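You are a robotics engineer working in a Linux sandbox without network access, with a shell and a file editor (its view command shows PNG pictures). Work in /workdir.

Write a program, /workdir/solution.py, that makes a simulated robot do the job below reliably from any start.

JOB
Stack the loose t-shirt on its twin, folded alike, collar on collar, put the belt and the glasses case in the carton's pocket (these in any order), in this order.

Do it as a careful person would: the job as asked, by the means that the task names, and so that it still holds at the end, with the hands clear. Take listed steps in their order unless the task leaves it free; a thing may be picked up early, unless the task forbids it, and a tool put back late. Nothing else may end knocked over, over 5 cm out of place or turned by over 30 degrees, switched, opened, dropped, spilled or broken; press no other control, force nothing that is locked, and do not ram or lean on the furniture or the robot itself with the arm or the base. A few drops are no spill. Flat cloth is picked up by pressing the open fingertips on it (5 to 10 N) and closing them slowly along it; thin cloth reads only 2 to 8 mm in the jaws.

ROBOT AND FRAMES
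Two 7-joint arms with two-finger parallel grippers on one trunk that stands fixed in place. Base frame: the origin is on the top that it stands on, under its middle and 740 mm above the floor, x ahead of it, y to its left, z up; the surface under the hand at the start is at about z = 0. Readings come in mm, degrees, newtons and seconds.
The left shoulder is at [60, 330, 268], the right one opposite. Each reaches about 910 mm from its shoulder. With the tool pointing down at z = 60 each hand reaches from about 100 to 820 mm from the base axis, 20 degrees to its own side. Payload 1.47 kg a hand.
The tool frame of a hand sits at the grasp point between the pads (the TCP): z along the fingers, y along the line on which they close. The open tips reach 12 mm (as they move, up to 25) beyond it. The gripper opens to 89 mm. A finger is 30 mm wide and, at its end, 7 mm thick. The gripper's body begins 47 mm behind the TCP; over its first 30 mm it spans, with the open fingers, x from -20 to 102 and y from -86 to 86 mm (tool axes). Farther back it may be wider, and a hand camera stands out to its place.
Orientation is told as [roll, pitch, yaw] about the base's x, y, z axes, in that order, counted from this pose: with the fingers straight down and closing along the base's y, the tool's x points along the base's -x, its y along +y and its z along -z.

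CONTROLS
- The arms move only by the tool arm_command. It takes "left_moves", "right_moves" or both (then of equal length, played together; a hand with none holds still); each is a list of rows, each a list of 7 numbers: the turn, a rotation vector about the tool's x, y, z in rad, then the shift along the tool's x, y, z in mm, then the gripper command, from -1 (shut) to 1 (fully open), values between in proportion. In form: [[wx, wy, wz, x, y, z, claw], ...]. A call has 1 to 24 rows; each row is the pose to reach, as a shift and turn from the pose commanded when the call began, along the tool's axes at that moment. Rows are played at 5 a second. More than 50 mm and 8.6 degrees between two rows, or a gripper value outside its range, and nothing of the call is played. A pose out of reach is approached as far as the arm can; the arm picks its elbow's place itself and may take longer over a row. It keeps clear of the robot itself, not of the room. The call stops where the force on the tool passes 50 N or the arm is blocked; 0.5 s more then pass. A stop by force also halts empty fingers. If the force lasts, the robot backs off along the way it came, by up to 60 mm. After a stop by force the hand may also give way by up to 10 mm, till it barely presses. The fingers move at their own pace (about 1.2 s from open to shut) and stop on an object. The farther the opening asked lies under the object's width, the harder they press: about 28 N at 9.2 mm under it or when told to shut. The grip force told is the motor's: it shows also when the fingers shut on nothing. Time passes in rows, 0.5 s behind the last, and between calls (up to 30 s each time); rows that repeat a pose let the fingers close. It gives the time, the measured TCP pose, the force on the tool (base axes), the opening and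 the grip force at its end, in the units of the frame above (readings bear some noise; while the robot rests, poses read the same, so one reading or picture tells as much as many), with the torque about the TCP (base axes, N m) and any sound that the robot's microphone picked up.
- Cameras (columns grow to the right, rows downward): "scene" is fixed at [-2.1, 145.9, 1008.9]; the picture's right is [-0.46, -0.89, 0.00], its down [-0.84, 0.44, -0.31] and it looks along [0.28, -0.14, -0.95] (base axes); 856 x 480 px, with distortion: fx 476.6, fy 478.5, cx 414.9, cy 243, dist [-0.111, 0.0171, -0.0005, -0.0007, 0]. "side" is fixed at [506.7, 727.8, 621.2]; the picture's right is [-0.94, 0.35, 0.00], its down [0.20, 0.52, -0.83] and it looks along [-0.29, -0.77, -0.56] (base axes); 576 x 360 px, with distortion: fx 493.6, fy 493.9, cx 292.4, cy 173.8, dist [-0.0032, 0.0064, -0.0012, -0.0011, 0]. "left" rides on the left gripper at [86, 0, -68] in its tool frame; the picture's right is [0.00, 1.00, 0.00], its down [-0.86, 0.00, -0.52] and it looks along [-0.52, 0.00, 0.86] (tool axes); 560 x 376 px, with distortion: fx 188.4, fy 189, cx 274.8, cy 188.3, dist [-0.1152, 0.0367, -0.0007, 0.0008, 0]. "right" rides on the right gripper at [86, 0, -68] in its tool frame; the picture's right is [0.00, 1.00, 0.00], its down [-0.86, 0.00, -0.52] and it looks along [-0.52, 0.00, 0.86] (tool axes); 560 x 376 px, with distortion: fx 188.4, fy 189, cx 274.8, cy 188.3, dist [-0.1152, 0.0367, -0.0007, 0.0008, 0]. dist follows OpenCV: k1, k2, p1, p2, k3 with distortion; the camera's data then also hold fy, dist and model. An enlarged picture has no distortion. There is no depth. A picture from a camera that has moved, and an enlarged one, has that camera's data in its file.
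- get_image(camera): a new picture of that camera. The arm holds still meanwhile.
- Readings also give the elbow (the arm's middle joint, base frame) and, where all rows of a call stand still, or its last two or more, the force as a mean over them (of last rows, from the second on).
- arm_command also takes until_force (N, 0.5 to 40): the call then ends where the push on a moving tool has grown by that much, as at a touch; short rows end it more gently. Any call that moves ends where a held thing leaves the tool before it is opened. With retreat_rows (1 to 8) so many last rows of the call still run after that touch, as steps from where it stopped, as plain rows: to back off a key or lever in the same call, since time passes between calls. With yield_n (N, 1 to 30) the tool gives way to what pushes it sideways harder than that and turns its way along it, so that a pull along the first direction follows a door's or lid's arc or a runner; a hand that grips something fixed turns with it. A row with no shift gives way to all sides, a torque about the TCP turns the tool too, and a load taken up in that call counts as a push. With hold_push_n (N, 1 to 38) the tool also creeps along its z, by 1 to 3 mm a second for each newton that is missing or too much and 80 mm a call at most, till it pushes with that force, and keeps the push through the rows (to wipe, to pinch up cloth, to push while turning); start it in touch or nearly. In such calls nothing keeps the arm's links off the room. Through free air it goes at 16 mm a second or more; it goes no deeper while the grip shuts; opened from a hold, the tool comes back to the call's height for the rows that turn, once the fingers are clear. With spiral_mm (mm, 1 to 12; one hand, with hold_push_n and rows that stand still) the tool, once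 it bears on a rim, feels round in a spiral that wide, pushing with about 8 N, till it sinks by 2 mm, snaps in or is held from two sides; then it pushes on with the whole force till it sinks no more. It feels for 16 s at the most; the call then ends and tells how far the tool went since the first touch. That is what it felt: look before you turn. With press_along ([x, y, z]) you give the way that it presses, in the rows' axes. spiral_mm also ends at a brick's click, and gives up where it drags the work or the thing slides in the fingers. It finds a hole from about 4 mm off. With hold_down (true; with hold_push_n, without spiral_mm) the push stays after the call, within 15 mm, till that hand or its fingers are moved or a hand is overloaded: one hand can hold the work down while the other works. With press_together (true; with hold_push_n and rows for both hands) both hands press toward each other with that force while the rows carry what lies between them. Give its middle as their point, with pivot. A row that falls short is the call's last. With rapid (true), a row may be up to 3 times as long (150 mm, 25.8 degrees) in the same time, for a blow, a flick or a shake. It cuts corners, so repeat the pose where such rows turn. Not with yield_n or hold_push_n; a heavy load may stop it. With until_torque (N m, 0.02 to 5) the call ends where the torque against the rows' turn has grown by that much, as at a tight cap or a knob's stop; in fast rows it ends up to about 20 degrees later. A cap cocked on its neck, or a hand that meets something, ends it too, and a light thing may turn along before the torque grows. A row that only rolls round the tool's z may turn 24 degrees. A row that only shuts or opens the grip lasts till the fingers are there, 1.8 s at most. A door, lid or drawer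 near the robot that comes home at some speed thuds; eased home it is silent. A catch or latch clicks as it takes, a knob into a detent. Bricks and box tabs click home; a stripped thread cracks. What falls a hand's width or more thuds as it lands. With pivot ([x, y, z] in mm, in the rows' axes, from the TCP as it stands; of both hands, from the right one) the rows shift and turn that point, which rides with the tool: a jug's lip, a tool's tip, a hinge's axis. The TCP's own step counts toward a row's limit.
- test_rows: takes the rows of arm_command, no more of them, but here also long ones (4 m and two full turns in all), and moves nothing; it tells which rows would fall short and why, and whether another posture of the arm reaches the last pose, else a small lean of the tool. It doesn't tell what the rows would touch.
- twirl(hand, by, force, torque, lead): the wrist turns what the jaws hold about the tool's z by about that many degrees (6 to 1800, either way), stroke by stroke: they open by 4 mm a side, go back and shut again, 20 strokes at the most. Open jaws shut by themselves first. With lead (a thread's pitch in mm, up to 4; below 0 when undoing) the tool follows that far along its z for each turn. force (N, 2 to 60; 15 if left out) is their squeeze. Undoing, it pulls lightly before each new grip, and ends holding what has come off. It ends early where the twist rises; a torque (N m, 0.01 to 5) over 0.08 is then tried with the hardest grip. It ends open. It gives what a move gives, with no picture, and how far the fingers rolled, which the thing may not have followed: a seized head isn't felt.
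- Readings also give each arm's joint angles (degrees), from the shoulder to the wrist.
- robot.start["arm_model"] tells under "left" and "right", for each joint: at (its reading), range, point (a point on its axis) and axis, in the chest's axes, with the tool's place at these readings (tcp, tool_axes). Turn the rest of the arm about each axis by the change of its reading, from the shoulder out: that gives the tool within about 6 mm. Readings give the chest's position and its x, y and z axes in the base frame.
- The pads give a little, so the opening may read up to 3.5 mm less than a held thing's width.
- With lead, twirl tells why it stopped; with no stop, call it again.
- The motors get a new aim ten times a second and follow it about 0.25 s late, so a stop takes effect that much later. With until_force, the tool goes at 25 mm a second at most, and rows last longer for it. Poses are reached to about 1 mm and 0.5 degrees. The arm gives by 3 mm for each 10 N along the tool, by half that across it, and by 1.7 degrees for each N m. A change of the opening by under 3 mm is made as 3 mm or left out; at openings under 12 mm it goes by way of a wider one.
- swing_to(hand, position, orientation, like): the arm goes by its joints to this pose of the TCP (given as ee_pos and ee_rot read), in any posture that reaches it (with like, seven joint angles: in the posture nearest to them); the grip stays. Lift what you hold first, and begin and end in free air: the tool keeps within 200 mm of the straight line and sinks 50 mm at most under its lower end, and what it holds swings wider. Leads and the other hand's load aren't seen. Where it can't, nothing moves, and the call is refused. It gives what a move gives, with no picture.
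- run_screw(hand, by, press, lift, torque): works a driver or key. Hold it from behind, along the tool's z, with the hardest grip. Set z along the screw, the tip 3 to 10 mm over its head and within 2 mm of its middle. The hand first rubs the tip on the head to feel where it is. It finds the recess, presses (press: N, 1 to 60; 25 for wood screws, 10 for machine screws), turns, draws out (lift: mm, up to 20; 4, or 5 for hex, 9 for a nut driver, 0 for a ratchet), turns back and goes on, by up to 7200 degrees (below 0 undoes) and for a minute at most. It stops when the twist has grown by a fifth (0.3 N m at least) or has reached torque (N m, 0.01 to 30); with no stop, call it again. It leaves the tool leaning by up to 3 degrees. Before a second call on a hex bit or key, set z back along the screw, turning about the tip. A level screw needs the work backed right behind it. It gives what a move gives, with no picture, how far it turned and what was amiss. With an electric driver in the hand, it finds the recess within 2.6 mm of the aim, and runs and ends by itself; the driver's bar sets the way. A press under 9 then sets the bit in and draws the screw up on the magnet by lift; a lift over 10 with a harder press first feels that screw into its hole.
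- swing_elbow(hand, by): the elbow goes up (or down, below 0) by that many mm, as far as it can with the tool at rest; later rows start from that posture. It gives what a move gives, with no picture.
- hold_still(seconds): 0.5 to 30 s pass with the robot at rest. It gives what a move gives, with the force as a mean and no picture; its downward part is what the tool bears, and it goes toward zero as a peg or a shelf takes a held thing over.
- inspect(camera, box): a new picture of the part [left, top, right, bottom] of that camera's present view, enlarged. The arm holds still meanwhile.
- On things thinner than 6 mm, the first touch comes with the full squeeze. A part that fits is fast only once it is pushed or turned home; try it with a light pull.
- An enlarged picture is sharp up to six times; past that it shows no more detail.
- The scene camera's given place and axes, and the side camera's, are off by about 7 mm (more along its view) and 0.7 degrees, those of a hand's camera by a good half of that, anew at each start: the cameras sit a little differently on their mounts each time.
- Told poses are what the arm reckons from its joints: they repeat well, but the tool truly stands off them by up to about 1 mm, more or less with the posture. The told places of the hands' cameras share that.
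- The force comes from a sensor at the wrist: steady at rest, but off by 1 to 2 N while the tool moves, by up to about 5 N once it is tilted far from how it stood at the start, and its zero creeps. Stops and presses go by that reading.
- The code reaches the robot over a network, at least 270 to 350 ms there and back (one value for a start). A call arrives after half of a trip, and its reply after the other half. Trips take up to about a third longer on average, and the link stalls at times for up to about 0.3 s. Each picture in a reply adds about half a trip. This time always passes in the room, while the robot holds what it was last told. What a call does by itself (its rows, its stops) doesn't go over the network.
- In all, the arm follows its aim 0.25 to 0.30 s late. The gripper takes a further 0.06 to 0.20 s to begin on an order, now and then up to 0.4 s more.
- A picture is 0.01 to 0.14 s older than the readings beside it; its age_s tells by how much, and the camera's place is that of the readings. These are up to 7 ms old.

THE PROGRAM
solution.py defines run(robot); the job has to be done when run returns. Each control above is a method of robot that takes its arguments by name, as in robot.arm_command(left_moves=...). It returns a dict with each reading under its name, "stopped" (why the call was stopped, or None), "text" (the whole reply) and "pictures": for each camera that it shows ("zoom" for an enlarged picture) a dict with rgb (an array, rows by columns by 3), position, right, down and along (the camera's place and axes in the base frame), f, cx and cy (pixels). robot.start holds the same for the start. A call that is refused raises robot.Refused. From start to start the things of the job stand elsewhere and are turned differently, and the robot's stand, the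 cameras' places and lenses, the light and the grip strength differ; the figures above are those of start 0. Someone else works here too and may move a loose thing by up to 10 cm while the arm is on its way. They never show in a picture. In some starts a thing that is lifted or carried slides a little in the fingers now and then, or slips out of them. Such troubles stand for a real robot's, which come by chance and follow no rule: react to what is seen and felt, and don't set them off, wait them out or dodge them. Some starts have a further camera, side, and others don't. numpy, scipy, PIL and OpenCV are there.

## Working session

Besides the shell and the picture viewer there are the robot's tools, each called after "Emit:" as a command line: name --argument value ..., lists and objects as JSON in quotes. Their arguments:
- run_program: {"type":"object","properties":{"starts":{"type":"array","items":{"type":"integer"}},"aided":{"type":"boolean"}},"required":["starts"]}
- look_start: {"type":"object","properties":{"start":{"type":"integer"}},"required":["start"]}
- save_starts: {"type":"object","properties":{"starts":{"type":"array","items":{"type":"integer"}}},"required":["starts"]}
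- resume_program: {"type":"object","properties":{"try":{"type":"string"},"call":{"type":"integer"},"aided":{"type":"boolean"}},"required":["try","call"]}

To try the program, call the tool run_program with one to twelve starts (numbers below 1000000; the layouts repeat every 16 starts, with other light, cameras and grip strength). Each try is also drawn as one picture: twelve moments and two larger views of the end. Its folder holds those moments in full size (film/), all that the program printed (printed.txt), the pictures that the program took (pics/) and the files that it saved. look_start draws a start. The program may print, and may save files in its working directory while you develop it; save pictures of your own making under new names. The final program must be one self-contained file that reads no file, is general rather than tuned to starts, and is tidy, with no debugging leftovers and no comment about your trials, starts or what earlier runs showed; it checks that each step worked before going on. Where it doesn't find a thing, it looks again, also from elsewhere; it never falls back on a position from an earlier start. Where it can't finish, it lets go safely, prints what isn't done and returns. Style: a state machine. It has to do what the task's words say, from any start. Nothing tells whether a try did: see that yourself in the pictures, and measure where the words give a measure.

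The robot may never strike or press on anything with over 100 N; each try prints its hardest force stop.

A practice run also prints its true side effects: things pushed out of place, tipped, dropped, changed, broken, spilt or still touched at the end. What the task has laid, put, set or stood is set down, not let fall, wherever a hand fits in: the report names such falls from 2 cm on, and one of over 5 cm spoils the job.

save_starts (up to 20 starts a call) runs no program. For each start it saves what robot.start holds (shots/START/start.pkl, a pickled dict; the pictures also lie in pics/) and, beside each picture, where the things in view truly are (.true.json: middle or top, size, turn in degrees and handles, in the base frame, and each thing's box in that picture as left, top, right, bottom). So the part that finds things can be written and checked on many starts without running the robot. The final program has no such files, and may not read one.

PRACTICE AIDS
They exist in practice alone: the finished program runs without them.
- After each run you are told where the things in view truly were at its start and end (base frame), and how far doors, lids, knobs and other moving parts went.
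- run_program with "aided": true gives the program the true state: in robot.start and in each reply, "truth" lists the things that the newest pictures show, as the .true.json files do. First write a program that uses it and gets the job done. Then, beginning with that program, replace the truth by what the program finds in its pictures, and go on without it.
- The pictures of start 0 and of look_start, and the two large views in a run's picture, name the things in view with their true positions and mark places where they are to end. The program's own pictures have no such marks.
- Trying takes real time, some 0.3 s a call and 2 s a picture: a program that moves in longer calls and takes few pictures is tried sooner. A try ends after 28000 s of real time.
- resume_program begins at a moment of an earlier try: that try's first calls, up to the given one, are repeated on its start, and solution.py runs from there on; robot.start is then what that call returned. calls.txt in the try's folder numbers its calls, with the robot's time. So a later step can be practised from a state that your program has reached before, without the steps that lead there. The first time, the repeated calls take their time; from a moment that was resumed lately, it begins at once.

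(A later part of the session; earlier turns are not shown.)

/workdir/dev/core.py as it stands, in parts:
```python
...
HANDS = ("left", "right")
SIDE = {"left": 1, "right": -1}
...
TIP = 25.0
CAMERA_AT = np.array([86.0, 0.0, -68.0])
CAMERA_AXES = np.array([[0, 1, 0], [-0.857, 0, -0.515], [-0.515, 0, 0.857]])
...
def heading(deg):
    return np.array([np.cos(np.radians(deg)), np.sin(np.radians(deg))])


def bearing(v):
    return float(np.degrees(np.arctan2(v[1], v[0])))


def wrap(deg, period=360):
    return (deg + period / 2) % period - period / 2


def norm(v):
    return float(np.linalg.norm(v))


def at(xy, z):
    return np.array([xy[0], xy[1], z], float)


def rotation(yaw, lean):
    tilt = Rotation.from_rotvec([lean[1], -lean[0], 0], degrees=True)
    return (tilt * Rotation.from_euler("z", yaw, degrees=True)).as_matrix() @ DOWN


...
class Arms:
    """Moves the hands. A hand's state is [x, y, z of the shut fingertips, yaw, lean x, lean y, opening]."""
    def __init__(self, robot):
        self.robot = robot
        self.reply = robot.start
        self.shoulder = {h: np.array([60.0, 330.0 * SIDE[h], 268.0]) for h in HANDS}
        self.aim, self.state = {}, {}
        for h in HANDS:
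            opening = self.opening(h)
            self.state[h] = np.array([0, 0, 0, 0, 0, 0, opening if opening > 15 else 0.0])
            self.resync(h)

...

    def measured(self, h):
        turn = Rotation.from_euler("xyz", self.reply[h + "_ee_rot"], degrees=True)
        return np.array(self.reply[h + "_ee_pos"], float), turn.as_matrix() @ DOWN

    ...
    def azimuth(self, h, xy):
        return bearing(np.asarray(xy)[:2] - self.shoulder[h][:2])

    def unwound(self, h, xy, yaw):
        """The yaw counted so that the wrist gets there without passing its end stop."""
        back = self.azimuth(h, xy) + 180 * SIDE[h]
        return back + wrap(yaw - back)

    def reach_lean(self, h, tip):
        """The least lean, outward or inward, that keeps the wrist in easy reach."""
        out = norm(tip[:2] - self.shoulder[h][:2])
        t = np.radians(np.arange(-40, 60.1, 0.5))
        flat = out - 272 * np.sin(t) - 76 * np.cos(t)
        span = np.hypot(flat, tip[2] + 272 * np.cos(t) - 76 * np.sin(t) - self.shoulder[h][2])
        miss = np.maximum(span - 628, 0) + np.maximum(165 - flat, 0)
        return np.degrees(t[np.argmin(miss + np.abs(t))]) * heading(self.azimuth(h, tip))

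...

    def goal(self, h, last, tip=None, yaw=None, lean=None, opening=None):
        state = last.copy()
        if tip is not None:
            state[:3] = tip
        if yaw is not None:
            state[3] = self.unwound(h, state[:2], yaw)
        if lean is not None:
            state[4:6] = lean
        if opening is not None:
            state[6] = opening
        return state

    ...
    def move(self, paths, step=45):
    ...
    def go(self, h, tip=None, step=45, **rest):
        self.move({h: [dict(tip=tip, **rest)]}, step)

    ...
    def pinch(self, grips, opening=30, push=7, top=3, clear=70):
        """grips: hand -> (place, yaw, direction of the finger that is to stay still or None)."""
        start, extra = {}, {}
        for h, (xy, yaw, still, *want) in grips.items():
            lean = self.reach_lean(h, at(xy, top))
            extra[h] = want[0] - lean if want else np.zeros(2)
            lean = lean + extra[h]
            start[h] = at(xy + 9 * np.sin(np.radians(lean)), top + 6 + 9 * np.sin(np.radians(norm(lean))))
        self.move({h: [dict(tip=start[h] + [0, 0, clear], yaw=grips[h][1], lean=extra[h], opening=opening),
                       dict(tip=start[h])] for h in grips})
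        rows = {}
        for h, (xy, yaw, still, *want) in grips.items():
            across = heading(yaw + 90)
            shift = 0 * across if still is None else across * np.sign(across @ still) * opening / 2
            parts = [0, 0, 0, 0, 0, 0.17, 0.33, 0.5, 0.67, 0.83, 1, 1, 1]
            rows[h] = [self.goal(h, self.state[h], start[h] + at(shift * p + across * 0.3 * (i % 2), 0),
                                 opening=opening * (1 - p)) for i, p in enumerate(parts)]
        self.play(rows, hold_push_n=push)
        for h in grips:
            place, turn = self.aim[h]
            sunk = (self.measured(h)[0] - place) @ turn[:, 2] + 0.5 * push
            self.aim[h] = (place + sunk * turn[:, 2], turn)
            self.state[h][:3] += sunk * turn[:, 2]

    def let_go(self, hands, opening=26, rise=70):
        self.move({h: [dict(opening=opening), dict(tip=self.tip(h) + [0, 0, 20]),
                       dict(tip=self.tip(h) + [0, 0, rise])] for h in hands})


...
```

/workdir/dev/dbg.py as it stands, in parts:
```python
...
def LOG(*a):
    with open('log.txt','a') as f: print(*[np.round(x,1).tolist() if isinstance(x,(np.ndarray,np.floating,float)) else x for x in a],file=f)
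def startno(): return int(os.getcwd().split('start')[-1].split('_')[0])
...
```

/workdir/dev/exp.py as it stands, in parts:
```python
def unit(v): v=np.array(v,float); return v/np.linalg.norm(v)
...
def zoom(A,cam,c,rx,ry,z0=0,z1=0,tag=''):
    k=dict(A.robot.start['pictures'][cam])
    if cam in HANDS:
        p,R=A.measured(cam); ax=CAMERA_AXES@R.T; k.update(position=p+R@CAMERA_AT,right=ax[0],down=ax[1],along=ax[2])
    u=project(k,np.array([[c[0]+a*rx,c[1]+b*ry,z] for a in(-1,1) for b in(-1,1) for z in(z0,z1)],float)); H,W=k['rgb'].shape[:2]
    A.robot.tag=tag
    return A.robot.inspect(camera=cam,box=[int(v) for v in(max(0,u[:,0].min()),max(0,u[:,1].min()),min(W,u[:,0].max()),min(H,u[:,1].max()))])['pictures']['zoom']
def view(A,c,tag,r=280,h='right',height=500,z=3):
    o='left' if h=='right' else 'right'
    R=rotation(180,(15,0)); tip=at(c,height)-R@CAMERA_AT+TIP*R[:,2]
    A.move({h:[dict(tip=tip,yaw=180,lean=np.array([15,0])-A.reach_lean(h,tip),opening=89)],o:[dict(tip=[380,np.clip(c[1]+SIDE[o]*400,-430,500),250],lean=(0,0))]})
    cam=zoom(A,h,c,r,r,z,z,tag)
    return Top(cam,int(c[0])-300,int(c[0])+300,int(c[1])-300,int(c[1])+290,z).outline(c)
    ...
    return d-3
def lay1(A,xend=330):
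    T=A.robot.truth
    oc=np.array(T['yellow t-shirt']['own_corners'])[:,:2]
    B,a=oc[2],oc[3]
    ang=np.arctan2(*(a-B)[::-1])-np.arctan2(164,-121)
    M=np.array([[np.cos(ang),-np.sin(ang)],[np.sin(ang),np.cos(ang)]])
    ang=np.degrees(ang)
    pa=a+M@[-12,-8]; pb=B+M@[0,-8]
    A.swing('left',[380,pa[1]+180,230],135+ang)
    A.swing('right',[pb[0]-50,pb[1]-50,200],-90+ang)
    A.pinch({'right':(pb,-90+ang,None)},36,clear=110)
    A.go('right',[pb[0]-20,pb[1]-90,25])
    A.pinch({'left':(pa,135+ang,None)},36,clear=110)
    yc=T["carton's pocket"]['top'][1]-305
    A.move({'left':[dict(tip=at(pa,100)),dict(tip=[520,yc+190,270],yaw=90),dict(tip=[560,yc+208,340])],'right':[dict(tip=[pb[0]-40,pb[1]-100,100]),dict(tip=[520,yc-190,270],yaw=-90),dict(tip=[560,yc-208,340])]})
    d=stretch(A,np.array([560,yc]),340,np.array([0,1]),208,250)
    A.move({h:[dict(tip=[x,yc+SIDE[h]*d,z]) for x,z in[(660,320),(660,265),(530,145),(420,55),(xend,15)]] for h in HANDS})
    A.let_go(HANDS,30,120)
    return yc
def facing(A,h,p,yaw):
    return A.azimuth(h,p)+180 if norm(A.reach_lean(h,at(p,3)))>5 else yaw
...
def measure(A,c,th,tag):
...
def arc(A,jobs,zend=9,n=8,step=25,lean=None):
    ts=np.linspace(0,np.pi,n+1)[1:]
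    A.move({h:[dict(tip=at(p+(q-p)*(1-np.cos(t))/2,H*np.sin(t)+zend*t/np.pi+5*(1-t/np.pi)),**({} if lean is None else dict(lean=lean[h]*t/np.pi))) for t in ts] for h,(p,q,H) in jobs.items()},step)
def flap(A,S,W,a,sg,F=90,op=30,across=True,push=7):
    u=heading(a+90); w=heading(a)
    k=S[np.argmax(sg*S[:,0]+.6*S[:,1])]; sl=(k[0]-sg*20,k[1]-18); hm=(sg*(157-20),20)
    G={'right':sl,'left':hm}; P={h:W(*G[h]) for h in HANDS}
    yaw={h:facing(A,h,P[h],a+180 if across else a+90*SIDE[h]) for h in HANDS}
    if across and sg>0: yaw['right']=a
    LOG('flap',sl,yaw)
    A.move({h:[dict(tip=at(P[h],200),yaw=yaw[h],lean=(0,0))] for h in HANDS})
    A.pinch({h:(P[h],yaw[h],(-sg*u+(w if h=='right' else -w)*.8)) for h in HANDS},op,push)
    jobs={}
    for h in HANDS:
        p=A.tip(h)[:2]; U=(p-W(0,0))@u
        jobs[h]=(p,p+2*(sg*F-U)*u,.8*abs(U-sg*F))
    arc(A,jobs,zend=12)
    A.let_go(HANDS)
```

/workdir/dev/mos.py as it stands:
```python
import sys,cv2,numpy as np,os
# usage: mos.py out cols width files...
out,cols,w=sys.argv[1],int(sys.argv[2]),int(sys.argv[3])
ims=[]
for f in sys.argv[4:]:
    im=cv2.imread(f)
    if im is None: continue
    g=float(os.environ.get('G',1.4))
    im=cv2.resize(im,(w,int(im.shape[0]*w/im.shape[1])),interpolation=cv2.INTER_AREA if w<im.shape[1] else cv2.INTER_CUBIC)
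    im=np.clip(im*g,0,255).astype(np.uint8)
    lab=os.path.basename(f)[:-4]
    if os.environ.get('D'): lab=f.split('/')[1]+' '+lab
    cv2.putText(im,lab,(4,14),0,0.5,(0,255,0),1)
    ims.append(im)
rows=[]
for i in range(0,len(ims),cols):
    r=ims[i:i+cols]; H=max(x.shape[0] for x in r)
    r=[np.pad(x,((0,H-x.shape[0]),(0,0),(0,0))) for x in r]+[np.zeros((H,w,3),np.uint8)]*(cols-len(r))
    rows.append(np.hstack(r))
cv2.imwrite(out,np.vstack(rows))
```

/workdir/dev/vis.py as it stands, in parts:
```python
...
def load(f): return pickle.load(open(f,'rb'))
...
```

View /workdir/v/a.png

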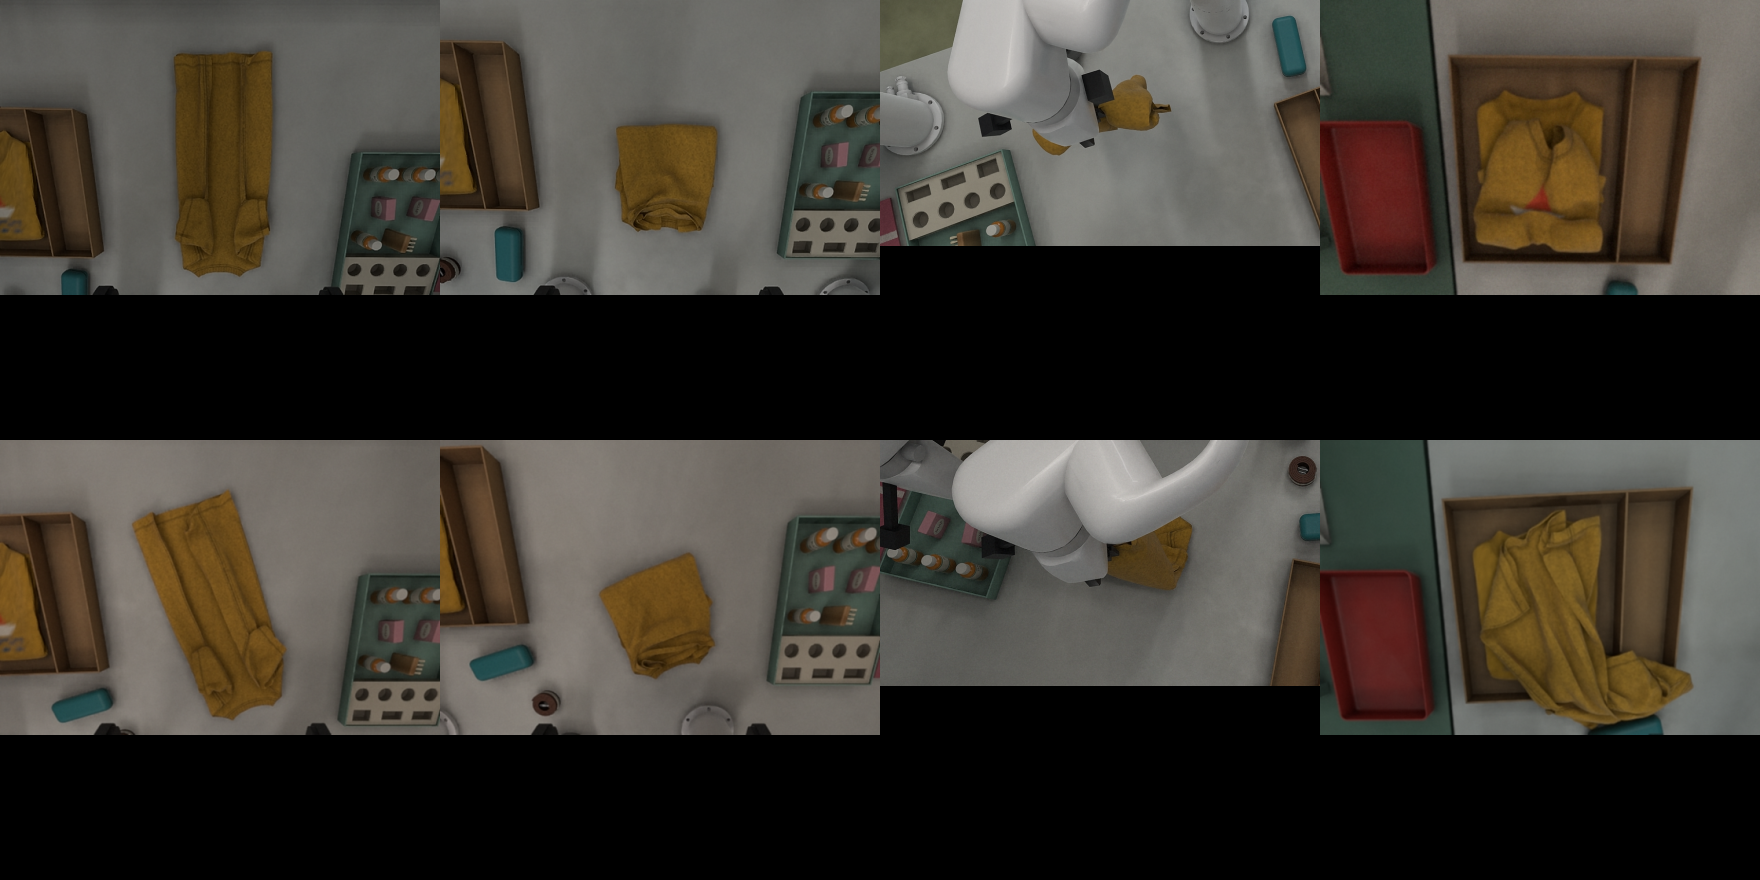

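```bash
cd /workdir
ls runs/010_start8/film; python3 dev/mos.py v/a.png 3 600 $(ls runs/010_start8/film/* | tail -1) shots/3/pics/*side.png shots/13/pics/*side.png shots/3/pics/*scene.png shots/13/pics/*scene.png shots/0/pics/*side.png; python3 - <<'EOF'
import json,glob
for n in range(16):
    tr={}
    for f in glob.glob('/workdir/shots/%d/pics/*.true.json'%n):
        d=json.load(open(f))
        for t in (d if isinstance(d,list) else d['things']): tr[t['name']]=t
    g=lambda k:[int(v) for v in tr[k].get('centre',tr[k].get('top'))[:2]]+[int(tr[k].get('yaw',0))] if k in tr else None
    print(n,'twin',g('folded yellow t-shirt'),'heap',g('yellow t-shirt')[:2],'belt',g('belt')[:2],'case',g('glasses case'),'gift',g('gift box'),'side' if glob.glob('/workdir/shots/%d/pics/*side.png'%n) else '')
EOF
```

```text
00_0s.png
01_6s.png
02_18s.png
03_27s.png
04_32s.png
05_39s.png
06_46s.png
07_56s.png
08_64s.png
09_70s.png
10_77s.png
11_77s.png
0 twin [437, 269, -88] heap [536, -81] belt [129, 42] case [225, 121, 17] gift None side
1 twin None heap [431, 84] belt [192, 356] case [210, 522, 22] gift None side
2 twin [431, 277, -91] heap [463, -113] belt [243, 125] case [176, 239, 157] gift None side
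3 twin [458, 277, -92] heap [456, -105] belt [217, 68] case [80, 150, -31] gift None side
4 twin [456, 278, -92] heap [518, -102] belt [139, 177] case [231, 173, 179] gift None side
5 twin [435, 272, -93] heap [488, -113] belt [227, 73] case [173, 235, 42] gift None side
6 twin [431, 266, -90] heap [490, -109] belt [187, 109] case [186, 244, -31] gift None side
7 twin [494, 275, -87] heap [506, -123] belt [176, 89] case [225, 294, 164] gift None side
8 twin None heap [521, 205] belt [141, 600] case [180, 440, -99] gift [338, -265, 0] side
9 twin [431, 277, -91] heap [456, -116] belt [193, 66] case [60, 162, -151] gift None side
10 twin [407, 280, -90] heap [489, -102] belt [158, 17] case [89, 174, 16] gift None side
11 twin None heap [429, 187] belt [178, 378] case [78, 536, -162] gift None side
12 twin [511, 276, -90] heap [532, -78] belt [89, 180] case [231, 212, 170] gift None side
13 twin [424, 268, -93] heap [459, -116] belt [101, 72] case [88, 187, -106] gift None side
14 twin [489, 322, -86] heap [467, -47] belt [172, 134] case [257, 268, -42] gift None side
15 twin [437, 276, -94] heap [487, -119] belt [221, 90] case [89, 192, 180] gift None side
```

View /workdir/v/a.png

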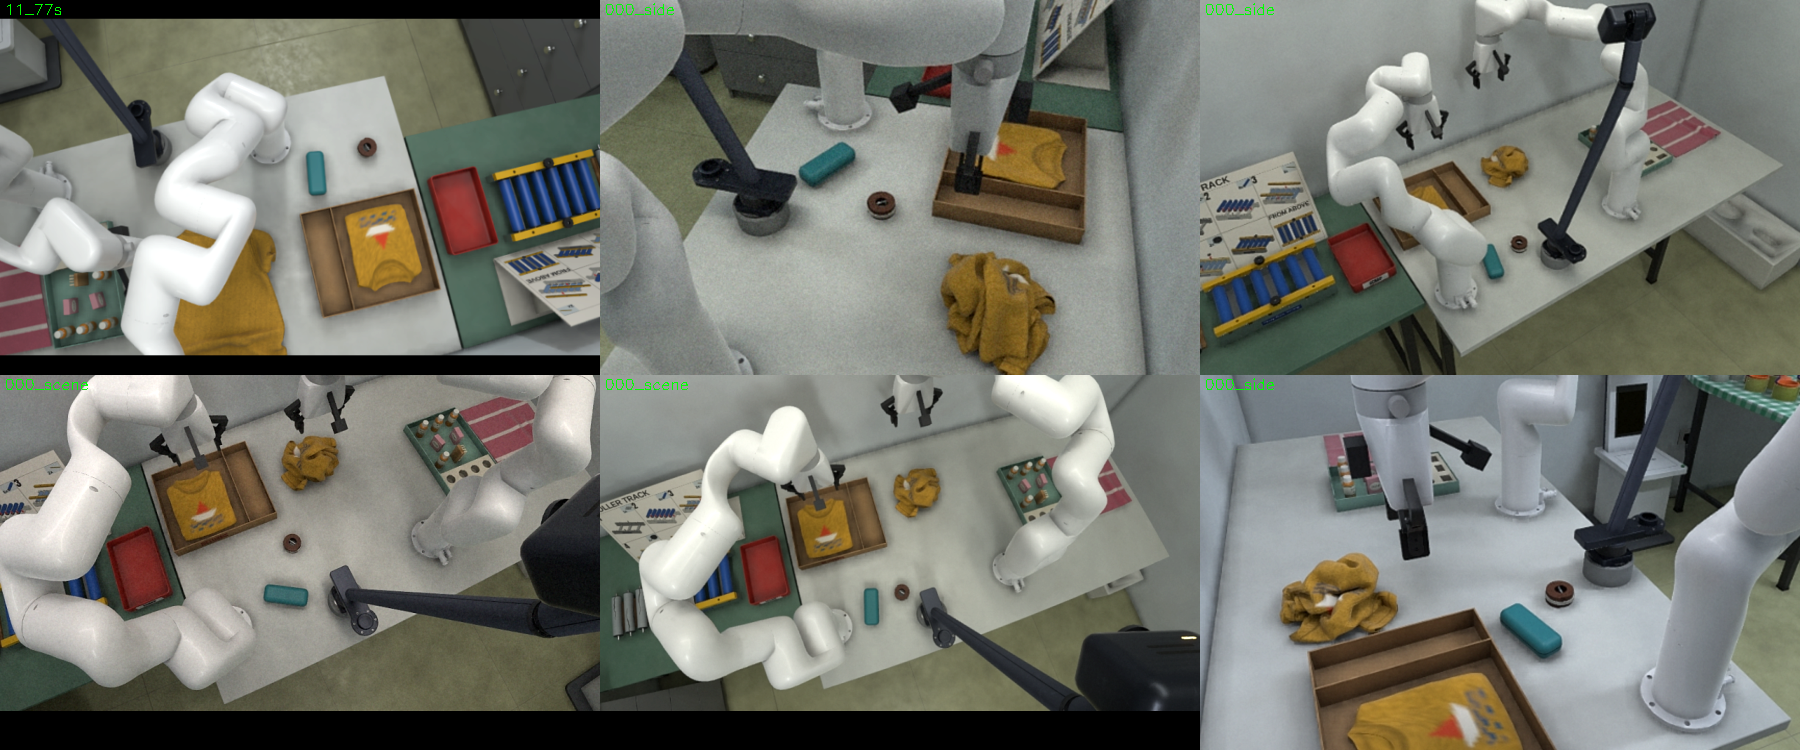

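```bash
cd /workdir && python3 - <<'EOF'
s=open('dev/core.py').read()
old=s[s.index("    def reach_lean("):s.index("    def goal(")]
new='''    def lean(self, h, tip, yaw, wish=(0, 0)):
        """The lean nearest to the wished one that keeps the wrist in reach and the gripper off the wall."""
        outward = heading(self.azimuth(h, tip))
        aside = wish - (wish @ outward) * outward
        length = 272 * np.cos(np.radians(norm(aside)))
        t = np.radians(np.arange(-40, 60.1, 0.25))
        flat = norm(tip[:2] - self.shoulder[h][:2]) - length * np.sin(t) - 76 * np.cos(t)
        span = np.hypot(np.hypot(flat, 272 * np.sin(np.radians(norm(aside)))),
                        tip[2] + length * np.cos(t) - 76 * np.sin(t) - self.shoulder[h][2])
        miss = np.maximum(span - 628, 0) + np.maximum(165 - flat, 0)
        lean = aside + np.degrees(t[np.argmin(miss + np.abs(t - np.radians(wish @ outward)))]) * outward
        while lean[0] < 45 and tip[0] + (GRIPPER @ rotation(yaw, lean)[0]).max() > self.wall - 8:
            lean[0] += 0.5
        return lean

    def pose(self, h, state):
        turn = rotation(state[3], self.lean(h, state[:3], state[3], state[4:6]))
        return state[:3] - TIP * turn[:, 2], turn

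    def resync(self, h):
        place, turn = self.aim[h] = self.measured(h)
        tip, z = place + TIP * turn[:, 2], turn[:, 2]
        lean = np.degrees(np.arccos(np.clip(-z[2], -1, 1))) * heading(bearing(z))
        upright = rotation(0, lean).T @ turn
        self.state[h][:6] = [*tip, self.unwound(h, tip, -bearing(upright[:, 0])), *lean]

    def grip_yaw(self, h, xy, closing):
        """A yaw for a pinch there: as near the wished line of closing as lets both fingertips bear alike."""
        outward = self.azimuth(h, xy) + 180

        def cost(yaw):
            lean = self.lean(h, at(xy, 0), yaw)
            return (abs(wrap(yaw + 90 - closing, 180)) + 8 * max(abs(lean @ heading(yaw + 90)) - 3, 0)
                    + 5 * max(lean @ heading(yaw) - 15, 0) + 9 * max(abs(wrap(yaw - outward)) - 145, 0)
                    + 0.5 * norm(lean) + 0.02 * abs(wrap(yaw - outward)))
        return min(closing + np.arange(0, 360, 6.0), key=cost)

'''
s=s.replace(old,new)
s=s.replace('CAMERA_AT =','GRIPPER = np.array([[102, 22, -72], [102, -22, -72], [102, 22, -115], [102, -22, -115],\n                    [20, 70, -75], [20, -70, -75], [-20, 70, -75], [-20, -70, -75]])\nCAMERA_AT =',1)
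s=s.replace("        self.aim, self.state = {}, {}\n","        self.aim, self.state = {}, {}\n        self.wall = 690.0\n")
old=s[s.index("        start, extra = {}, {}"):s.index("        rows = {}\n        for h, (xy, yaw, still")]
new='''        start = {}
        for h, (xy, yaw, still) in grips.items():
            lean = self.lean(h, at(xy, top), yaw)
            start[h] = at(xy + 9 * np.sin(np.radians(lean)), top + 6 + 9 * np.sin(np.radians(norm(lean))))
        self.move({h: [dict(tip=start[h] + [0, 0, clear], yaw=grips[h][1], lean=(0, 0), opening=opening),
                       dict(tip=start[h])] for h in grips})
'''
s=s.replace(old,new).replace("still, *want)","still)")
s=s.replace("        outward = heading(self.azimuth(h, tip))\n        aside","        wish, outward = np.asarray(wish, float), heading(self.azimuth(h, tip))\n        aside")
open('dev/core.py','w').write(s)
s=open('dev/exp.py').read()
s=s.replace("lean=np.array([15,0])-A.reach_lean(h,tip)","lean=(15,0)")
s=s[:s.index('def facing')]+s[s.index('def measure'):s.index('def flap')]
s=s.replace("xend=330","xend=305").replace("(660,320),(660,265),(530,145),(420,55)","(635,320),(635,265),(505,145),(395,55)")
open('dev/exp.py','w').write(s)
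EOF
cat > dev/e9.py <<'EOF'

def lay2(A,yc,th,H):
    view(A,[420,yc],'a')
    oc=np.array(A.robot.truth['yellow t-shirt']['own_corners'])[:,:2]
    u=unit(oc[0]-oc[1]); w=np.array([u[1],-u[0]]); a=bearing(w)
    P={'left':oc[0]-u*15-w*10,'right':oc[1]+u*15-w*10}
    A.pinch({h:(P[h],A.grip_yaw(h,P[h],a),None) for h in HANDS},30)
    d=norm(P['left']-P['right'])/2; m=(P['left']+P['right'])/2
    w=heading(th); u=heading(th+90); dy={h:A.state[h][3]+th-a for h in HANDS}
    pt=lambda h,s,z:dict(tip=at(H+s*w+SIDE[h]*d*u,z))
    A.move({h:[dict(tip=at(P[h]-[60,0],130)),dict(pt(h,-230,380),yaw=dy[h]),pt(h,-280,465)] for h in HANDS})
    A.move({h:[pt(h,-470,455)]+[{}]*8 for h in HANDS})
    A.move({h:[pt(h,s,z) for s,z in [(-380,390),(-200,205),(-95,95),(-35,28),(-18,10)]] for h in HANDS})
    A.let_go(HANDS)
def slide_off(A,dirs,opening=26):
    A.move({h:[dict(opening=opening),dict(tip=A.tip(h)+at(dirs[h]*16,14)),dict(tip=A.tip(h)+at(dirs[h]*30,80))] for h in dirs})
def flap(A,S,W,a,sg,F=88,op=30,lean=30,push=7,V=65):
    u=heading(a+90); w=heading(a); L=S[:,1].max()
    row=S[abs(S[:,1]-(L-V))<4]; U=min((sg*row[:,0]).max()-op/2-5,185)
    G={'right':(sg*U,L-V),'left':(sg*(157-op/2-5),20)}; P={h:W(*G[h]) for h in HANDS}
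    yaw={h:A.grip_yaw(h,P[h],a+90) for h in HANDS}
    LOG('flap',G,yaw)
    A.move({h:[dict(tip=at(P[h],170),yaw=yaw[h],lean=(0,0))] for h in HANDS})
    A.pinch({h:(P[h],yaw[h],(-sg*u+(w if h=='right' else -w)*.8)) for h in HANDS},op,push)
    jobs={}
    for h in HANDS:
        p=A.tip(h)[:2]; U=(p-W(0,0))@u
        jobs[h]=(p,p+2*(sg*F-U)*u,.8*abs(U-sg*F))
    arc(A,jobs,zend=14,lean={h:sg*u*lean for h in HANDS})
    slide_off(A,{h:-sg*u for h in HANDS})
def strip(A,c,th,tag):
    P=view(A,c,tag,z=8)
    a=th+wrap(cv2.minAreaRect(P.astype(np.float32))[2]-th,90)
    w=heading(a); u=heading(a+90); hem=(P@w).max()-3; L=hem-(P@w).min()-3
    far=P[P@w>hem-60]; uc=((far@u).max()+(far@u).min())/2
    LOG('strip',a,L,np.ptp(P@u),np.ptp(far@u))
    return (lambda U,V: u*(U+uc)+w*(hem-V)),a,L,np.ptp(far@u)
def outward(A,h,p,a):
    back=A.azimuth(h,p)+180
    return back+np.clip(wrap(a-90*SIDE[h]-back),-152,152)
def half(A,W,a,L,wd,op,dd):
    u=heading(a+90); w=heading(a)
    d=max(wd/2-dd,62); P={h:W(SIDE[h]*d,op/2+4) for h in HANDS}
    yaw={h:outward(A,h,P[h],a) for h in HANDS}
    A.move({h:[dict(tip=at(P[h]+SIDE[h]*u*70,170),yaw=yaw[h],lean=(0,0),opening=op)] for h in HANDS})
    A.pinch({h:(P[h],yaw[h],-w) for h in HANDS},op,8,top=5)
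    path={}
    for h in HANDS:
        p=A.tip(h)[:2]; V=(W(0,0)-p)@w; q=p-w*(L-2*V-20); path[h]=[]
        for t in np.linspace(0,np.pi,11)[1:]:
            x=p+(q-p)*(1-np.cos(t))/2
            path[h].append(dict(tip=at(x,150*np.sin(t)+5+20*t/np.pi),yaw=outward(A,h,x,a)))
    A.move(path,35)
    slide_off(A,{h:-w*.5 for h in HANDS})
    A.move({h:[dict(tip=A.tip(h)+at(SIDE[h]*u*60+w*80,100),lean=(0,0))] for h in HANDS})
def slide(A,pocket,b,shift):
    n=heading(b+90); p=pocket-n*41; yaw=b+180
    A.go('right',[350,-400,250],lean=(0,0))
    A.move({'left':[dict(tip=at(p,150),yaw=yaw,lean=(0,0),opening=34),dict(tip=at(p,20)),dict(opening=0)]})
    A.move({'left':[dict(tip=at(p+shift,20))]},20)
    A.move({'left':[dict(opening=24),dict(tip=at(p+shift,150))]})
def carry(A,c,th,op,dd,push):
    P=view(A,c,'e',z=12)
    a=th+wrap(cv2.minAreaRect(P.astype(np.float32))[2]-th,90)
    w=heading(a); u=heading(a+90); far=(P@w).max()-3; near=(P@w).min()+3; L=far-near
    E=P[P@w>far-50]; uc=((E@u).max()+(E@u).min())/2; wd=np.ptp(E@u)
    LOG('packet',a,L,np.ptp(P@u),wd)
    T=A.robot.truth['folded yellow t-shirt']; C=np.array(T['centre'][:2]); b=T['yaw']+90; e=heading(b); n=heading(b+90)
    pocket=C-n*162
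    shift=np.array([0,min(0,np.sqrt(825**2-(C[0]+70)**2)-330+62-C[1])]); 
    if shift[1]<-15:
        LOG('slide',shift,P[:,1].max(),pocket)
        slide(A,pocket,b,shift); C=C+shift
    d=max(wd/2-dd,62); G={h:u*(uc+SIDE[h]*d)+w*(far-op/2-4) for h in HANDS}
    yaw={h:outward(A,h,G[h],a) for h in HANDS}
    A.move({h:[dict(tip=at(G[h]+SIDE[h]*u*70,170),yaw=yaw[h],lean=(0,0),opening=op)] for h in HANDS})
    A.pinch({h:(G[h],yaw[h],-w) for h in HANDS},op,push,top=10)
    G={h:A.tip(h)[:2] for h in HANDS}
    A.move({h:[dict(tip=at(G[h]-w*s,z)) for s,z in[(30,90),(80,190),(90,310)]] for h in HANDS},35)
    pt=lambda h,s,z:at(C+s*e+SIDE[h]*d*n,z)
    A.move({h:[dict(tip=pt(h,130,300),yaw=b-90*SIDE[h])]+[{}]*6 for h in HANDS},35)
    zoom(A,'side',C+e*100,130,160,30,330,'h')
    A.move({h:[dict(tip=pt(h,130,265)),dict(tip=pt(h,55,200)),dict(tip=pt(h,-50,90),lean=e*15),dict(tip=pt(h,-(110-op/2),42),lean=e*25)] for h in HANDS},30)
    slide_off(A,{h:-e for h in HANDS},34)
    A.move({h:[dict(tip=A.tip(h)+at(SIDE[h]*n*60+e*60,100),lean=(0,0))] for h in HANDS})
    if shift[1]<-15: slide(A,pocket+shift,b,-shift); C=C-shift
    A.go('right',[350,-400,250],lean=(0,0))
    view(A,C,'f',r=170,h='left',height=450,z=30)
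def main(robot):
    A=Arms(robot); v=startno()//16
    yc=lay1(A)
    th=20; H=np.array([600,yc+np.interp(yc,[-200,100],[88,55])])
    lay2(A,yc,th,H)
    c=H-200*heading(th)
    S,W,a=measure(A,c,th,'b')
    flap(A,S,W,a,-1)
    flap(A,S,W,a,1)
    half(A,*strip(A,c,th,'d'),[26,32][v%2],[20,26][v//2%2])
    carry(A,c-100*heading(th),th,[32,44][v%2],[20,26][v//2%2],9)
EOF
cat dev/core.py dev/dbg.py dev/exp.py dev/e9.py > solution.py
sed -i "s/o='left' if h=='right' else 'right'/o='left' if h=='right' else 'right'/; s/np.clip(c\[1\]+SIDE\[o\]\*400,-430,500)/np.clip(c[1]+SIDE[o]*400,-430,500) if h=='right' else -400/" dev/exp.py; cat dev/core.py dev/dbg.py dev/exp.py dev/e9.py > solution.py
for n in 0 8; do N=100 python3 dev/mock.py $n runs/010_start80 >/dev/null; grep -E "flap|slide|Err|Trace" /tmp/m/x_start$n/log.txt; tail -1 /tmp/m/x_start$n/log.txt | cut -c1-100; done
```

```text
flap {'right': (np.float64(-150.78841031347116), np.float64(367.45708873063086)), 'left': (-137.0, 20)} {'left': np.float64(152.0135669708252), 'right': np.float64(200.0135669708252)}
flap {'right': (np.float64(159.41292577752057), np.float64(367.45708873063086)), 'left': (137.0, 20)} {'left': np.float64(200.0135669708252), 'right': np.float64(200.0135669708252)}
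58 inspect left p058f [[[439, 281, 44], [540, 230, 52], [353, 136, 47], [240, 167, 8]], [282, 53, 14
flap {'right': (np.float64(-24.16173737827046), np.float64(164.9355200744208)), 'left': (-137.0, 20)} {'left': np.float64(165.42578887939453), 'right': np.float64(165.42578887939453)}
flap {'right': (np.float64(3.276134800392981), np.float64(164.9355200744208)), 'left': (137.0, 20)} {'left': np.float64(165.42578887939453), 'right': np.float64(165.42578887939453)}
54 inspect left p054f [[[439, 281, 44], [540, 230, 52], [353, 136, 47], [240, 167, 8]], [282, 53, 14
```

Emit:
run_program --starts '[0,16,32,48,8,24]' --aided true

```text
start 0: the program ran to its end; ended at 93 s after 27 calls; force stops 0; side effects: ret tee is still touched; picture: runs/011_start0/film.png
truly, at the start (base frame, mm): yellow t-shirt middle [536.0, -81.0, 30.0], its own corners (two of the hem, then the upper outer ends) [[505.0, -103.0, 7.0], [533.0, -100.0, 1.0], [609.0, -153.0, 1.0], [488.0, 11.0, 1.0]], the middle of its top edge [573.0, -47.0, 1.0], 21% lying open; belt middle [129.0, 42.0, 13.0], turned -114.0 degrees; carton's pocket top [446.0, 108.0, 4.0], turned -88.0 degrees; glasses case middle [225.0, 121.0, 18.0], turned 17.0 degrees; returns carton middle [441.0, 227.0, 23.0], turned -88.0 degrees; folded yellow t-shirt middle [437.0, 269.0, 14.0], turned -88.0 degrees; scrap tray middle [378.0, 517.0, 20.0], turned -90.0 degrees
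truly, at the end (base frame, mm): yellow t-shirt middle [389.0, -184.0, 7.0], its own corners (two of the hem, then the upper outer ends) [[550.0, 31.0, 12.0], [654.0, -258.0, 11.0], [347.0, -344.0, 6.0], [260.0, -73.0, 1.0]], the middle of its top edge [205.0, -257.0, 2.0], 87% lying open; belt middle [129.0, 42.0, 13.0], turned -114.0 degrees; carton's pocket top [446.0, 108.0, 4.0], turned -88.0 degrees; glasses case middle [225.0, 121.0, 18.0], turned 17.0 degrees; little bottle middle [324.0, -497.0, 39.0], turned -45.0 degrees; soap middle [390.0, -525.0, 28.0], turned -82.0 degrees; little bottle middle [456.0, -501.0, 39.0], turned -120.0 degrees; nail brush middle [324.0, -565.0, 35.0], turned -96.0 degrees; gift box middle [338.0, -565.0, 17.0], turned 0.0 degrees; little bottle middle [456.0, -565.0, 39.0], turned -95.0 degrees; soap middle [390.0, -605.0, 28.0], turned -96.0 degrees; little bottle middle [456.0, -629.0, 39.0], turned -70.0 degrees
EXC Trouble('a move ended early: stopped in row 4 (left hand): the held thing left the tool; the commanded pose is now the measured one')

start 16: the program ran to its end; ended at 140 s after 42 calls; force stops 0; side effects: ret tee is still touched; picture: runs/011_start16/film.png
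truly, at the start (base frame, mm): yellow t-shirt middle [536.0, -81.0, 30.0], its own corners (two of the hem, then the upper outer ends) [[505.0, -103.0, 7.0], [533.0, -100.0, 1.0], [609.0, -153.0, 1.0], [488.0, 11.0, 1.0]], the middle of its top edge [573.0, -47.0, 1.0], 21% lying open; belt middle [129.0, 42.0, 13.0], turned -114.0 degrees; carton's pocket top [446.0, 108.0, 4.0], turned -88.0 degrees; glasses case middle [225.0, 121.0, 18.0], turned 17.0 degrees; folded yellow t-shirt middle [437.0, 269.0, 14.0], turned -88.0 degrees; returns carton middle [441.0, 227.0, 23.0], turned -88.0 degrees; scrap tray middle [378.0, 517.0, 20.0], turned -90.0 degrees; blue roller middle [398.0, 654.0, 40.0], turned -90.0 degrees
truly, at the end (base frame, mm): yellow t-shirt middle [329.0, -214.0, 21.0], its own corners (two of the hem, then the upper outer ends) [[296.0, -188.0, 101.0], [299.0, -270.0, 97.0], [329.0, -325.0, 10.0], [254.0, -137.0, 21.0]], the middle of its top edge [217.0, -262.0, 2.0], 29% lying open; belt middle [129.0, 42.0, 13.0], turned -114.0 degrees; carton's pocket top [446.0, 108.0, 4.0], turned -88.0 degrees; glasses case middle [225.0, 121.0, 18.0], turned 17.0 degrees; little bottle middle [324.0, -497.0, 39.0], turned -45.0 degrees; soap middle [390.0, -525.0, 28.0], turned -82.0 degrees; little bottle middle [456.0, -501.0, 39.0], turned -120.0 degrees; nail brush middle [324.0, -565.0, 35.0], turned -96.0 degrees; gift box middle [338.0, -565.0, 17.0], turned 0.0 degrees; little bottle middle [456.0, -565.0, 39.0], turned -95.0 degrees; soap middle [390.0, -605.0, 28.0], turned -96.0 degrees; returns carton middle [441.0, 227.0, 23.0], turned -88.0 degrees
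EXC Trouble('a move ended early: None')

start 32: the program ran to its end; ended at 182 s after 56 calls; force stops 0; side effects: none; picture: runs/011_start32/film.png
truly, at the start (base frame, mm): yellow t-shirt middle [536.0, -81.0, 30.0], its own corners (two of the hem, then the upper outer ends) [[505.0, -103.0, 7.0], [533.0, -100.0, 1.0], [609.0, -153.0, 1.0], [488.0, 11.0, 1.0]], the middle of its top edge [573.0, -47.0, 1.0], 21% lying open; belt middle [129.0, 42.0, 13.0], turned -114.0 degrees; carton's pocket top [446.0, 108.0, 4.0], turned -88.0 degrees; glasses case middle [225.0, 121.0, 18.0], turned 17.0 degrees; returns carton middle [441.0, 227.0, 23.0], turned -88.0 degrees; folded yellow t-shirt middle [437.0, 269.0, 14.0], turned -88.0 degrees; little bottle middle [456.0, -501.0, 39.0], turned -120.0 degrees; little bottle middle [324.0, -497.0, 39.0], turned -45.0 degrees; soap middle [390.0, -525.0, 28.0], turned -82.0 degrees; little bottle middle [456.0, -565.0, 39.0], turned -95.0 degrees
truly, at the end (base frame, mm): yellow t-shirt middle [426.0, 273.0, 38.0], its own corners (two of the hem, then the upper outer ends) [[483.0, 364.0, 20.0], [452.0, 141.0, 42.0], [485.0, 130.0, 18.0], [473.0, 383.0, 33.0]], the middle of its top edge [546.0, 312.0, 27.0], 37% lying open; belt middle [129.0, 42.0, 13.0], turned -114.0 degrees; carton's pocket top [445.0, 108.0, 4.0], turned -88.0 degrees; glasses case middle [225.0, 121.0, 18.0], turned 17.0 degrees; little bottle middle [324.0, -497.0, 39.0], turned -45.0 degrees; little bottle middle [456.0, -501.0, 39.0], turned -120.0 degrees; soap middle [390.0, -525.0, 28.0], turned -82.0 degrees; nail brush middle [324.0, -565.0, 35.0], turned -96.0 degrees; little bottle middle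 [456.0, -565.0, 39.0], turned -95.0 degrees; soap middle [390.0, -605.0, 28.0], turned -96.0 degrees; gift box middle [338.0, -565.0, 17.0], turned 0.0 degrees; little bottle middle [456.0, -629.0, 39.0], turned -70.0 degrees; folded yellow t-shirt middle [437.0, 269.0, 14.0], turned -88.0 degrees; returns carton middle [441.0, 227.0, 23.0], turned -88.0 degrees; scrap tray middle [378.0, 517.0, 20.0], turned -90.0 degrees

start 48: the program ran to its end; ended at 135 s after 42 calls; force stops 0; side effects: ret tee is still touched; picture: runs/011_start48/film.png
truly, at the start (base frame, mm): yellow t-shirt middle [536.0, -81.0, 30.0], its own corners (two of the hem, then the upper outer ends) [[505.0, -103.0, 7.0], [533.0, -100.0, 1.0], [609.0, -153.0, 1.0], [488.0, 11.0, 1.0]], the middle of its top edge [573.0, -47.0, 1.0], 21% lying open; belt middle [129.0, 42.0, 13.0], turned -114.0 degrees; carton's pocket top [446.0, 108.0, 4.0], turned -88.0 degrees; glasses case middle [225.0, 121.0, 18.0], turned 17.0 degrees; returns carton middle [441.0, 227.0, 23.0], turned -88.0 degrees; folded yellow t-shirt middle [437.0, 269.0, 14.0], turned -88.0 degrees; little bottle middle [324.0, -497.0, 39.0], turned -45.0 degrees
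truly, at the end (base frame, mm): yellow t-shirt middle [326.0, -214.0, 23.0], its own corners (two of the hem, then the upper outer ends) [[292.0, -176.0, 99.0], [295.0, -266.0, 94.0], [349.0, -272.0, 9.0], [253.0, -133.0, 12.0]], the middle of its top edge [215.0, -259.0, 2.0], 27% lying open; belt middle [129.0, 42.0, 13.0], turned -114.0 degrees; carton's pocket top [446.0, 108.0, 4.0], turned -88.0 degrees; glasses case middle [225.0, 121.0, 18.0], turned 17.0 degrees; little bottle middle [324.0, -497.0, 39.0], turned -45.0 degrees; soap middle [390.0, -525.0, 28.0], turned -82.0 degrees; little bottle middle [456.0, -501.0, 39.0], turned -120.0 degrees; nail brush middle [324.0, -565.0, 35.0], turned -96.0 degrees; gift box middle [338.0, -565.0, 17.0], turned 0.0 degrees; little bottle middle [456.0, -565.0, 39.0], turned -95.0 degrees; soap middle [390.0, -605.0, 28.0], turned -96.0 degrees; little bottle middle [456.0, -629.0, 39.0], turned -70.0 degrees; returns carton middle [441.0, 227.0, 23.0], turned -88.0 degrees
EXC Trouble('a move ended early: None')

start 8: the program ran to its end; ended at 200 s after 65 calls; force stops 0; side effects: none; picture: runs/011_start8/film.png
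truly, at the start (base frame, mm): yellow t-shirt middle [521.0, 205.0, 30.0], its own corners (two of the hem, then the upper outer ends) [[494.0, 179.0, 8.0], [521.0, 186.0, 1.0], [604.0, 144.0, 1.0], [461.0, 290.0, 1.0]], the middle of its top edge [553.0, 244.0, 1.0], 21% lying open; belt middle [141.0, 600.0, 13.0], turned 0.0 degrees; carton's pocket top [424.0, 409.0, 4.0], turned -91.0 degrees; glasses case middle [180.0, 440.0, 18.0], turned -99.0 degrees; little bottle middle [456.0, -201.0, 39.0], turned -120.0 degrees; little bottle middle [324.0, -197.0, 39.0], turned -45.0 degrees; soap middle [390.0, -225.0, 28.0], turned -82.0 degrees; little bottle middle [456.0, -265.0, 39.0], turned -95.0 degrees; nail brush middle [324.0, -265.0, 35.0], turned -96.0 degrees; scrap tray middle [378.0, 817.0, 20.0], turned -90.0 degrees; soap middle [390.0, -305.0, 28.0], turned -96.0 degrees; little bottle middle [456.0, -329.0, 39.0], turned -70.0 degrees; gift box middle [338.0, -265.0, 17.0], turned 0.0 degrees
truly, at the end (base frame, mm): yellow t-shirt middle [418.0, 563.0, 40.0], its own corners (two of the hem, then the upper outer ends) [[451.0, 683.0, 10.0], [447.0, 466.0, 13.0], [462.0, 481.0, 26.0], [469.0, 655.0, 26.0]], the middle of its top edge [542.0, 559.0, 10.0], 33% lying open; belt middle [141.0, 600.0, 13.0], turned 0.0 degrees; carton's pocket top [420.0, 410.0, 4.0], turned -91.0 degrees; glasses case middle [180.0, 440.0, 18.0], turned -99.0 degrees; little bottle middle [456.0, -329.0, 39.0], turned -70.0 degrees; soap middle [390.0, -305.0, 28.0], turned -96.0 degrees; nail brush middle [324.0, -265.0, 35.0], turned -96.0 degrees; little bottle middle [456.0, -265.0, 39.0], turned -95.0 degrees; soap middle [390.0, -225.0, 28.0], turned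 -82.0 degrees; pink towel middle [338.0, -546.0, 4.0], its own corners [[188.0, -402.0, 3.0], [196.0, -680.0, 7.0], [487.0, -693.0, 3.0], [487.0, -397.0, 3.0]], 97% lying open; gift box middle [338.0, -265.0, 17.0], turned 0.0 degrees; little bottle middle [324.0, -197.0, 39.0], turned -45.0 degrees; little bottle middle [456.0, -201.0, 39.0], turned -120.0 degrees; folded yellow t-shirt middle [421.0, 573.0, 14.0], turned -92.0 degrees; returns carton middle [423.0, 529.0, 23.0], turned -91.0 degrees; scrap tray middle [378.0, 817.0, 20.0], turned -90.0 degrees

start 24: the program ran to its end; ended at 208 s after 65 calls; force stops 0; side effects: none; picture: runs/011_start24/film.png
truly, at the start (base frame, mm): yellow t-shirt middle [521.0, 205.0, 30.0], its own corners (two of the hem, then the upper outer ends) [[494.0, 179.0, 8.0], [521.0, 186.0, 1.0], [604.0, 144.0, 1.0], [461.0, 290.0, 1.0]], the middle of its top edge [553.0, 244.0, 1.0], 21% lying open; belt middle [141.0, 600.0, 13.0], turned 0.0 degrees; carton's pocket top [424.0, 409.0, 4.0], turned -91.0 degrees; glasses case middle [180.0, 440.0, 18.0], turned -99.0 degrees; little bottle middle [324.0, -197.0, 39.0], turned -45.0 degrees; little bottle middle [456.0, -201.0, 39.0], turned -120.0 degrees; soap middle [390.0, -225.0, 28.0], turned -82.0 degrees; nail brush middle [324.0, -265.0, 35.0], turned -96.0 degrees; little bottle middle [456.0, -265.0, 39.0], turned -95.0 degrees; scrap tray middle [378.0, 817.0, 20.0], turned -90.0 degrees
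truly, at the end (base frame, mm): yellow t-shirt middle [400.0, 577.0, 42.0], its own corners (two of the hem, then the upper outer ends) [[494.0, 621.0, 30.0], [448.0, 505.0, 29.0], [417.0, 457.0, 16.0], [408.0, 682.0, 28.0]], the middle of its top edge [536.0, 600.0, 26.0], 28% lying open; belt middle [141.0, 600.0, 13.0], turned 0.0 degrees; carton's pocket top [425.0, 410.0, 4.0], turned -91.0 degrees; glasses case middle [180.0, 440.0, 18.0], turned -99.0 degrees; little bottle middle [456.0, -329.0, 39.0], turned -70.0 degrees; soap middle [390.0, -305.0, 28.0], turned -96.0 degrees; nail brush middle [324.0, -265.0, 35.0], turned -96.0 degrees; little bottle middle [456.0, -265.0, 39.0], turned -95.0 degrees; soap middle [390.0, -225.0, 28.0], turned -82.0 degrees; pink towel middle [338.0, -546.0, 4.0], its own corners [[188.0, -402.0, 3.0], [196.0, -680.0, 7.0], [487.0, -693.0, 3.0], [487.0, -397.0, 3.0]], 97% lying open; gift box middle [338.0, -265.0, 17.0], turned 0.0 degrees; little bottle middle [324.0, -197.0, 39.0], turned -45.0 degrees; little bottle middle [456.0, -201.0, 39.0], turned -120.0 degrees; folded yellow t-shirt middle [426.0, 572.0, 14.0], turned -92.0 degrees; returns carton middle [427.0, 529.0, 23.0], turned -91.0 degrees; scrap tray middle [378.0, 817.0, 20.0], turned -90.0 degrees
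```

```bash
cd /workdir; for s in 0 16 48; do grep -B2 Traceback runs/011_start$s/log.txt | cut -c1-400 | head -2; done; grep -h -E "^(strip|packet|slide)" runs/011_start{16,32,48,8,24}/log.txt
cat > dev/raw.py <<'EOF'
# raw.py out cols width crop files.pkl
import pickle,cv2,sys,numpy as np
a=sys.argv; cols=int(a[2]); W=int(a[3]); cr=float(a[4]); ims=[]
for f in a[5:]:
    im=pickle.load(open(f,'rb'))['rgb'][...,::-1] if f.endswith('pkl') else cv2.imread(f)
    h,w=im.shape[:2]; im=im[:,int(w*cr):w-int(w*cr)]; im=np.clip(im*(150/np.percentile(im,80)),0,255).astype(np.uint8)
    k=W/im.shape[1]; im=cv2.resize(im,None,fx=k,fy=k,interpolation=cv2.INTER_AREA)[:,:W]; im=np.pad(im,((0,0),(0,W-im.shape[1]),(0,0)))
    cv2.putText(im,f.replace('runs/','').replace('start','')[:-4],(3,12),0,.45,(0,255,0),1); ims.append(im)
H=max(i.shape[0] for i in ims); ims=[np.pad(i,((0,H-i.shape[0]),(0,0),(0,0))) for i in ims]
while len(ims)%cols: ims.append(ims[0]*0)
cv2.imwrite(a[1],np.vstack([np.hstack(ims[i:i+cols]) for i in range(0,len(ims),cols)]))
EOF
python3 dev/raw.py v/a.png 5 330 0.17 runs/011_start{32,8,24}/p*[bdehf].pkl runs/011_start{16,48}/p*[bd].pkl
```

```text
26 push t=91.5 w=20 l[634,-234,29] F[-2.4,-0.6,6.9] o0.0 j[57,66,-18,67,-4,11,30] r[311,-366,28] F[1.8,-1.3,5.9] o4.5 j[-13,-14,6,173,4,21,-31]
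27 arm_c t=93.3 w=11 l[625,-203,62] F[-0.4,-0.2,0.4] o0.0 j[57,56,-17,80,-5,10,28] r[298,-331,69] F[0.4,-0.2,-0.5] o2.8 j[-10,-29,21,173,0,38,-12] stopped in row 4 (left hand): the held thing left the tool; the commanded pose is now the measured one
41 arm_c t=134.7 w=24 l[277,-179,129] F[0.4,0.0,0.1] o6.3 j[51,23,18,105,-8,53,134] r[325,-298,130] F[0.1,-0.1,-0.1] o3.0 j[-18,-37,26,164,20,52,59]
42 arm_c t=139.4 w=29 l[293,-172,104] F[26.2,16.0,-3.8] o6.3 j[27,30,42,106,-22,52,-1] r[305,-306,106] F[-26.3,-16.3,3.8] o3.0 j[-15,-41,22,172,24,47,54]
41 arm_c t=130.2 w=29 l[274,-177,128] F[-0.1,-0.3,-0.2] o5.9 j[53,22,16,106,-7,53,134] r[320,-292,130] F[0.3,0.1,0.3] o3.9 j[-17,-38,27,164,21,52,60]
42 arm_c t=134.9 w=27 l[290,-167,104] F[24.8,21.1,-3.9] o5.9 j[28,29,40,108,-19,50,-3] r[301,-301,106] F[-25.1,-21.3,3.9] o3.9 j[-14,-42,23,172,25,48,55]
strip 21.9 430.8 211.9 167.3
strip 14.3 416.5 250.2 250.2
packet 13.0 214.3 246.7 246.7
strip 21.9 427.1 200.2 163.2
strip 21.0 427.5 218.9 171.2
packet 20.3 210.9 217.0 193.1
slide [0.0, -177.5] 179.0 [420.2, 409.0]
strip 22.3 425.7 230.3 176.6
packet 21.6 203.8 228.3 196.1
slide [0.0, -177.5] 170.0 [420.2, 409.0]
```

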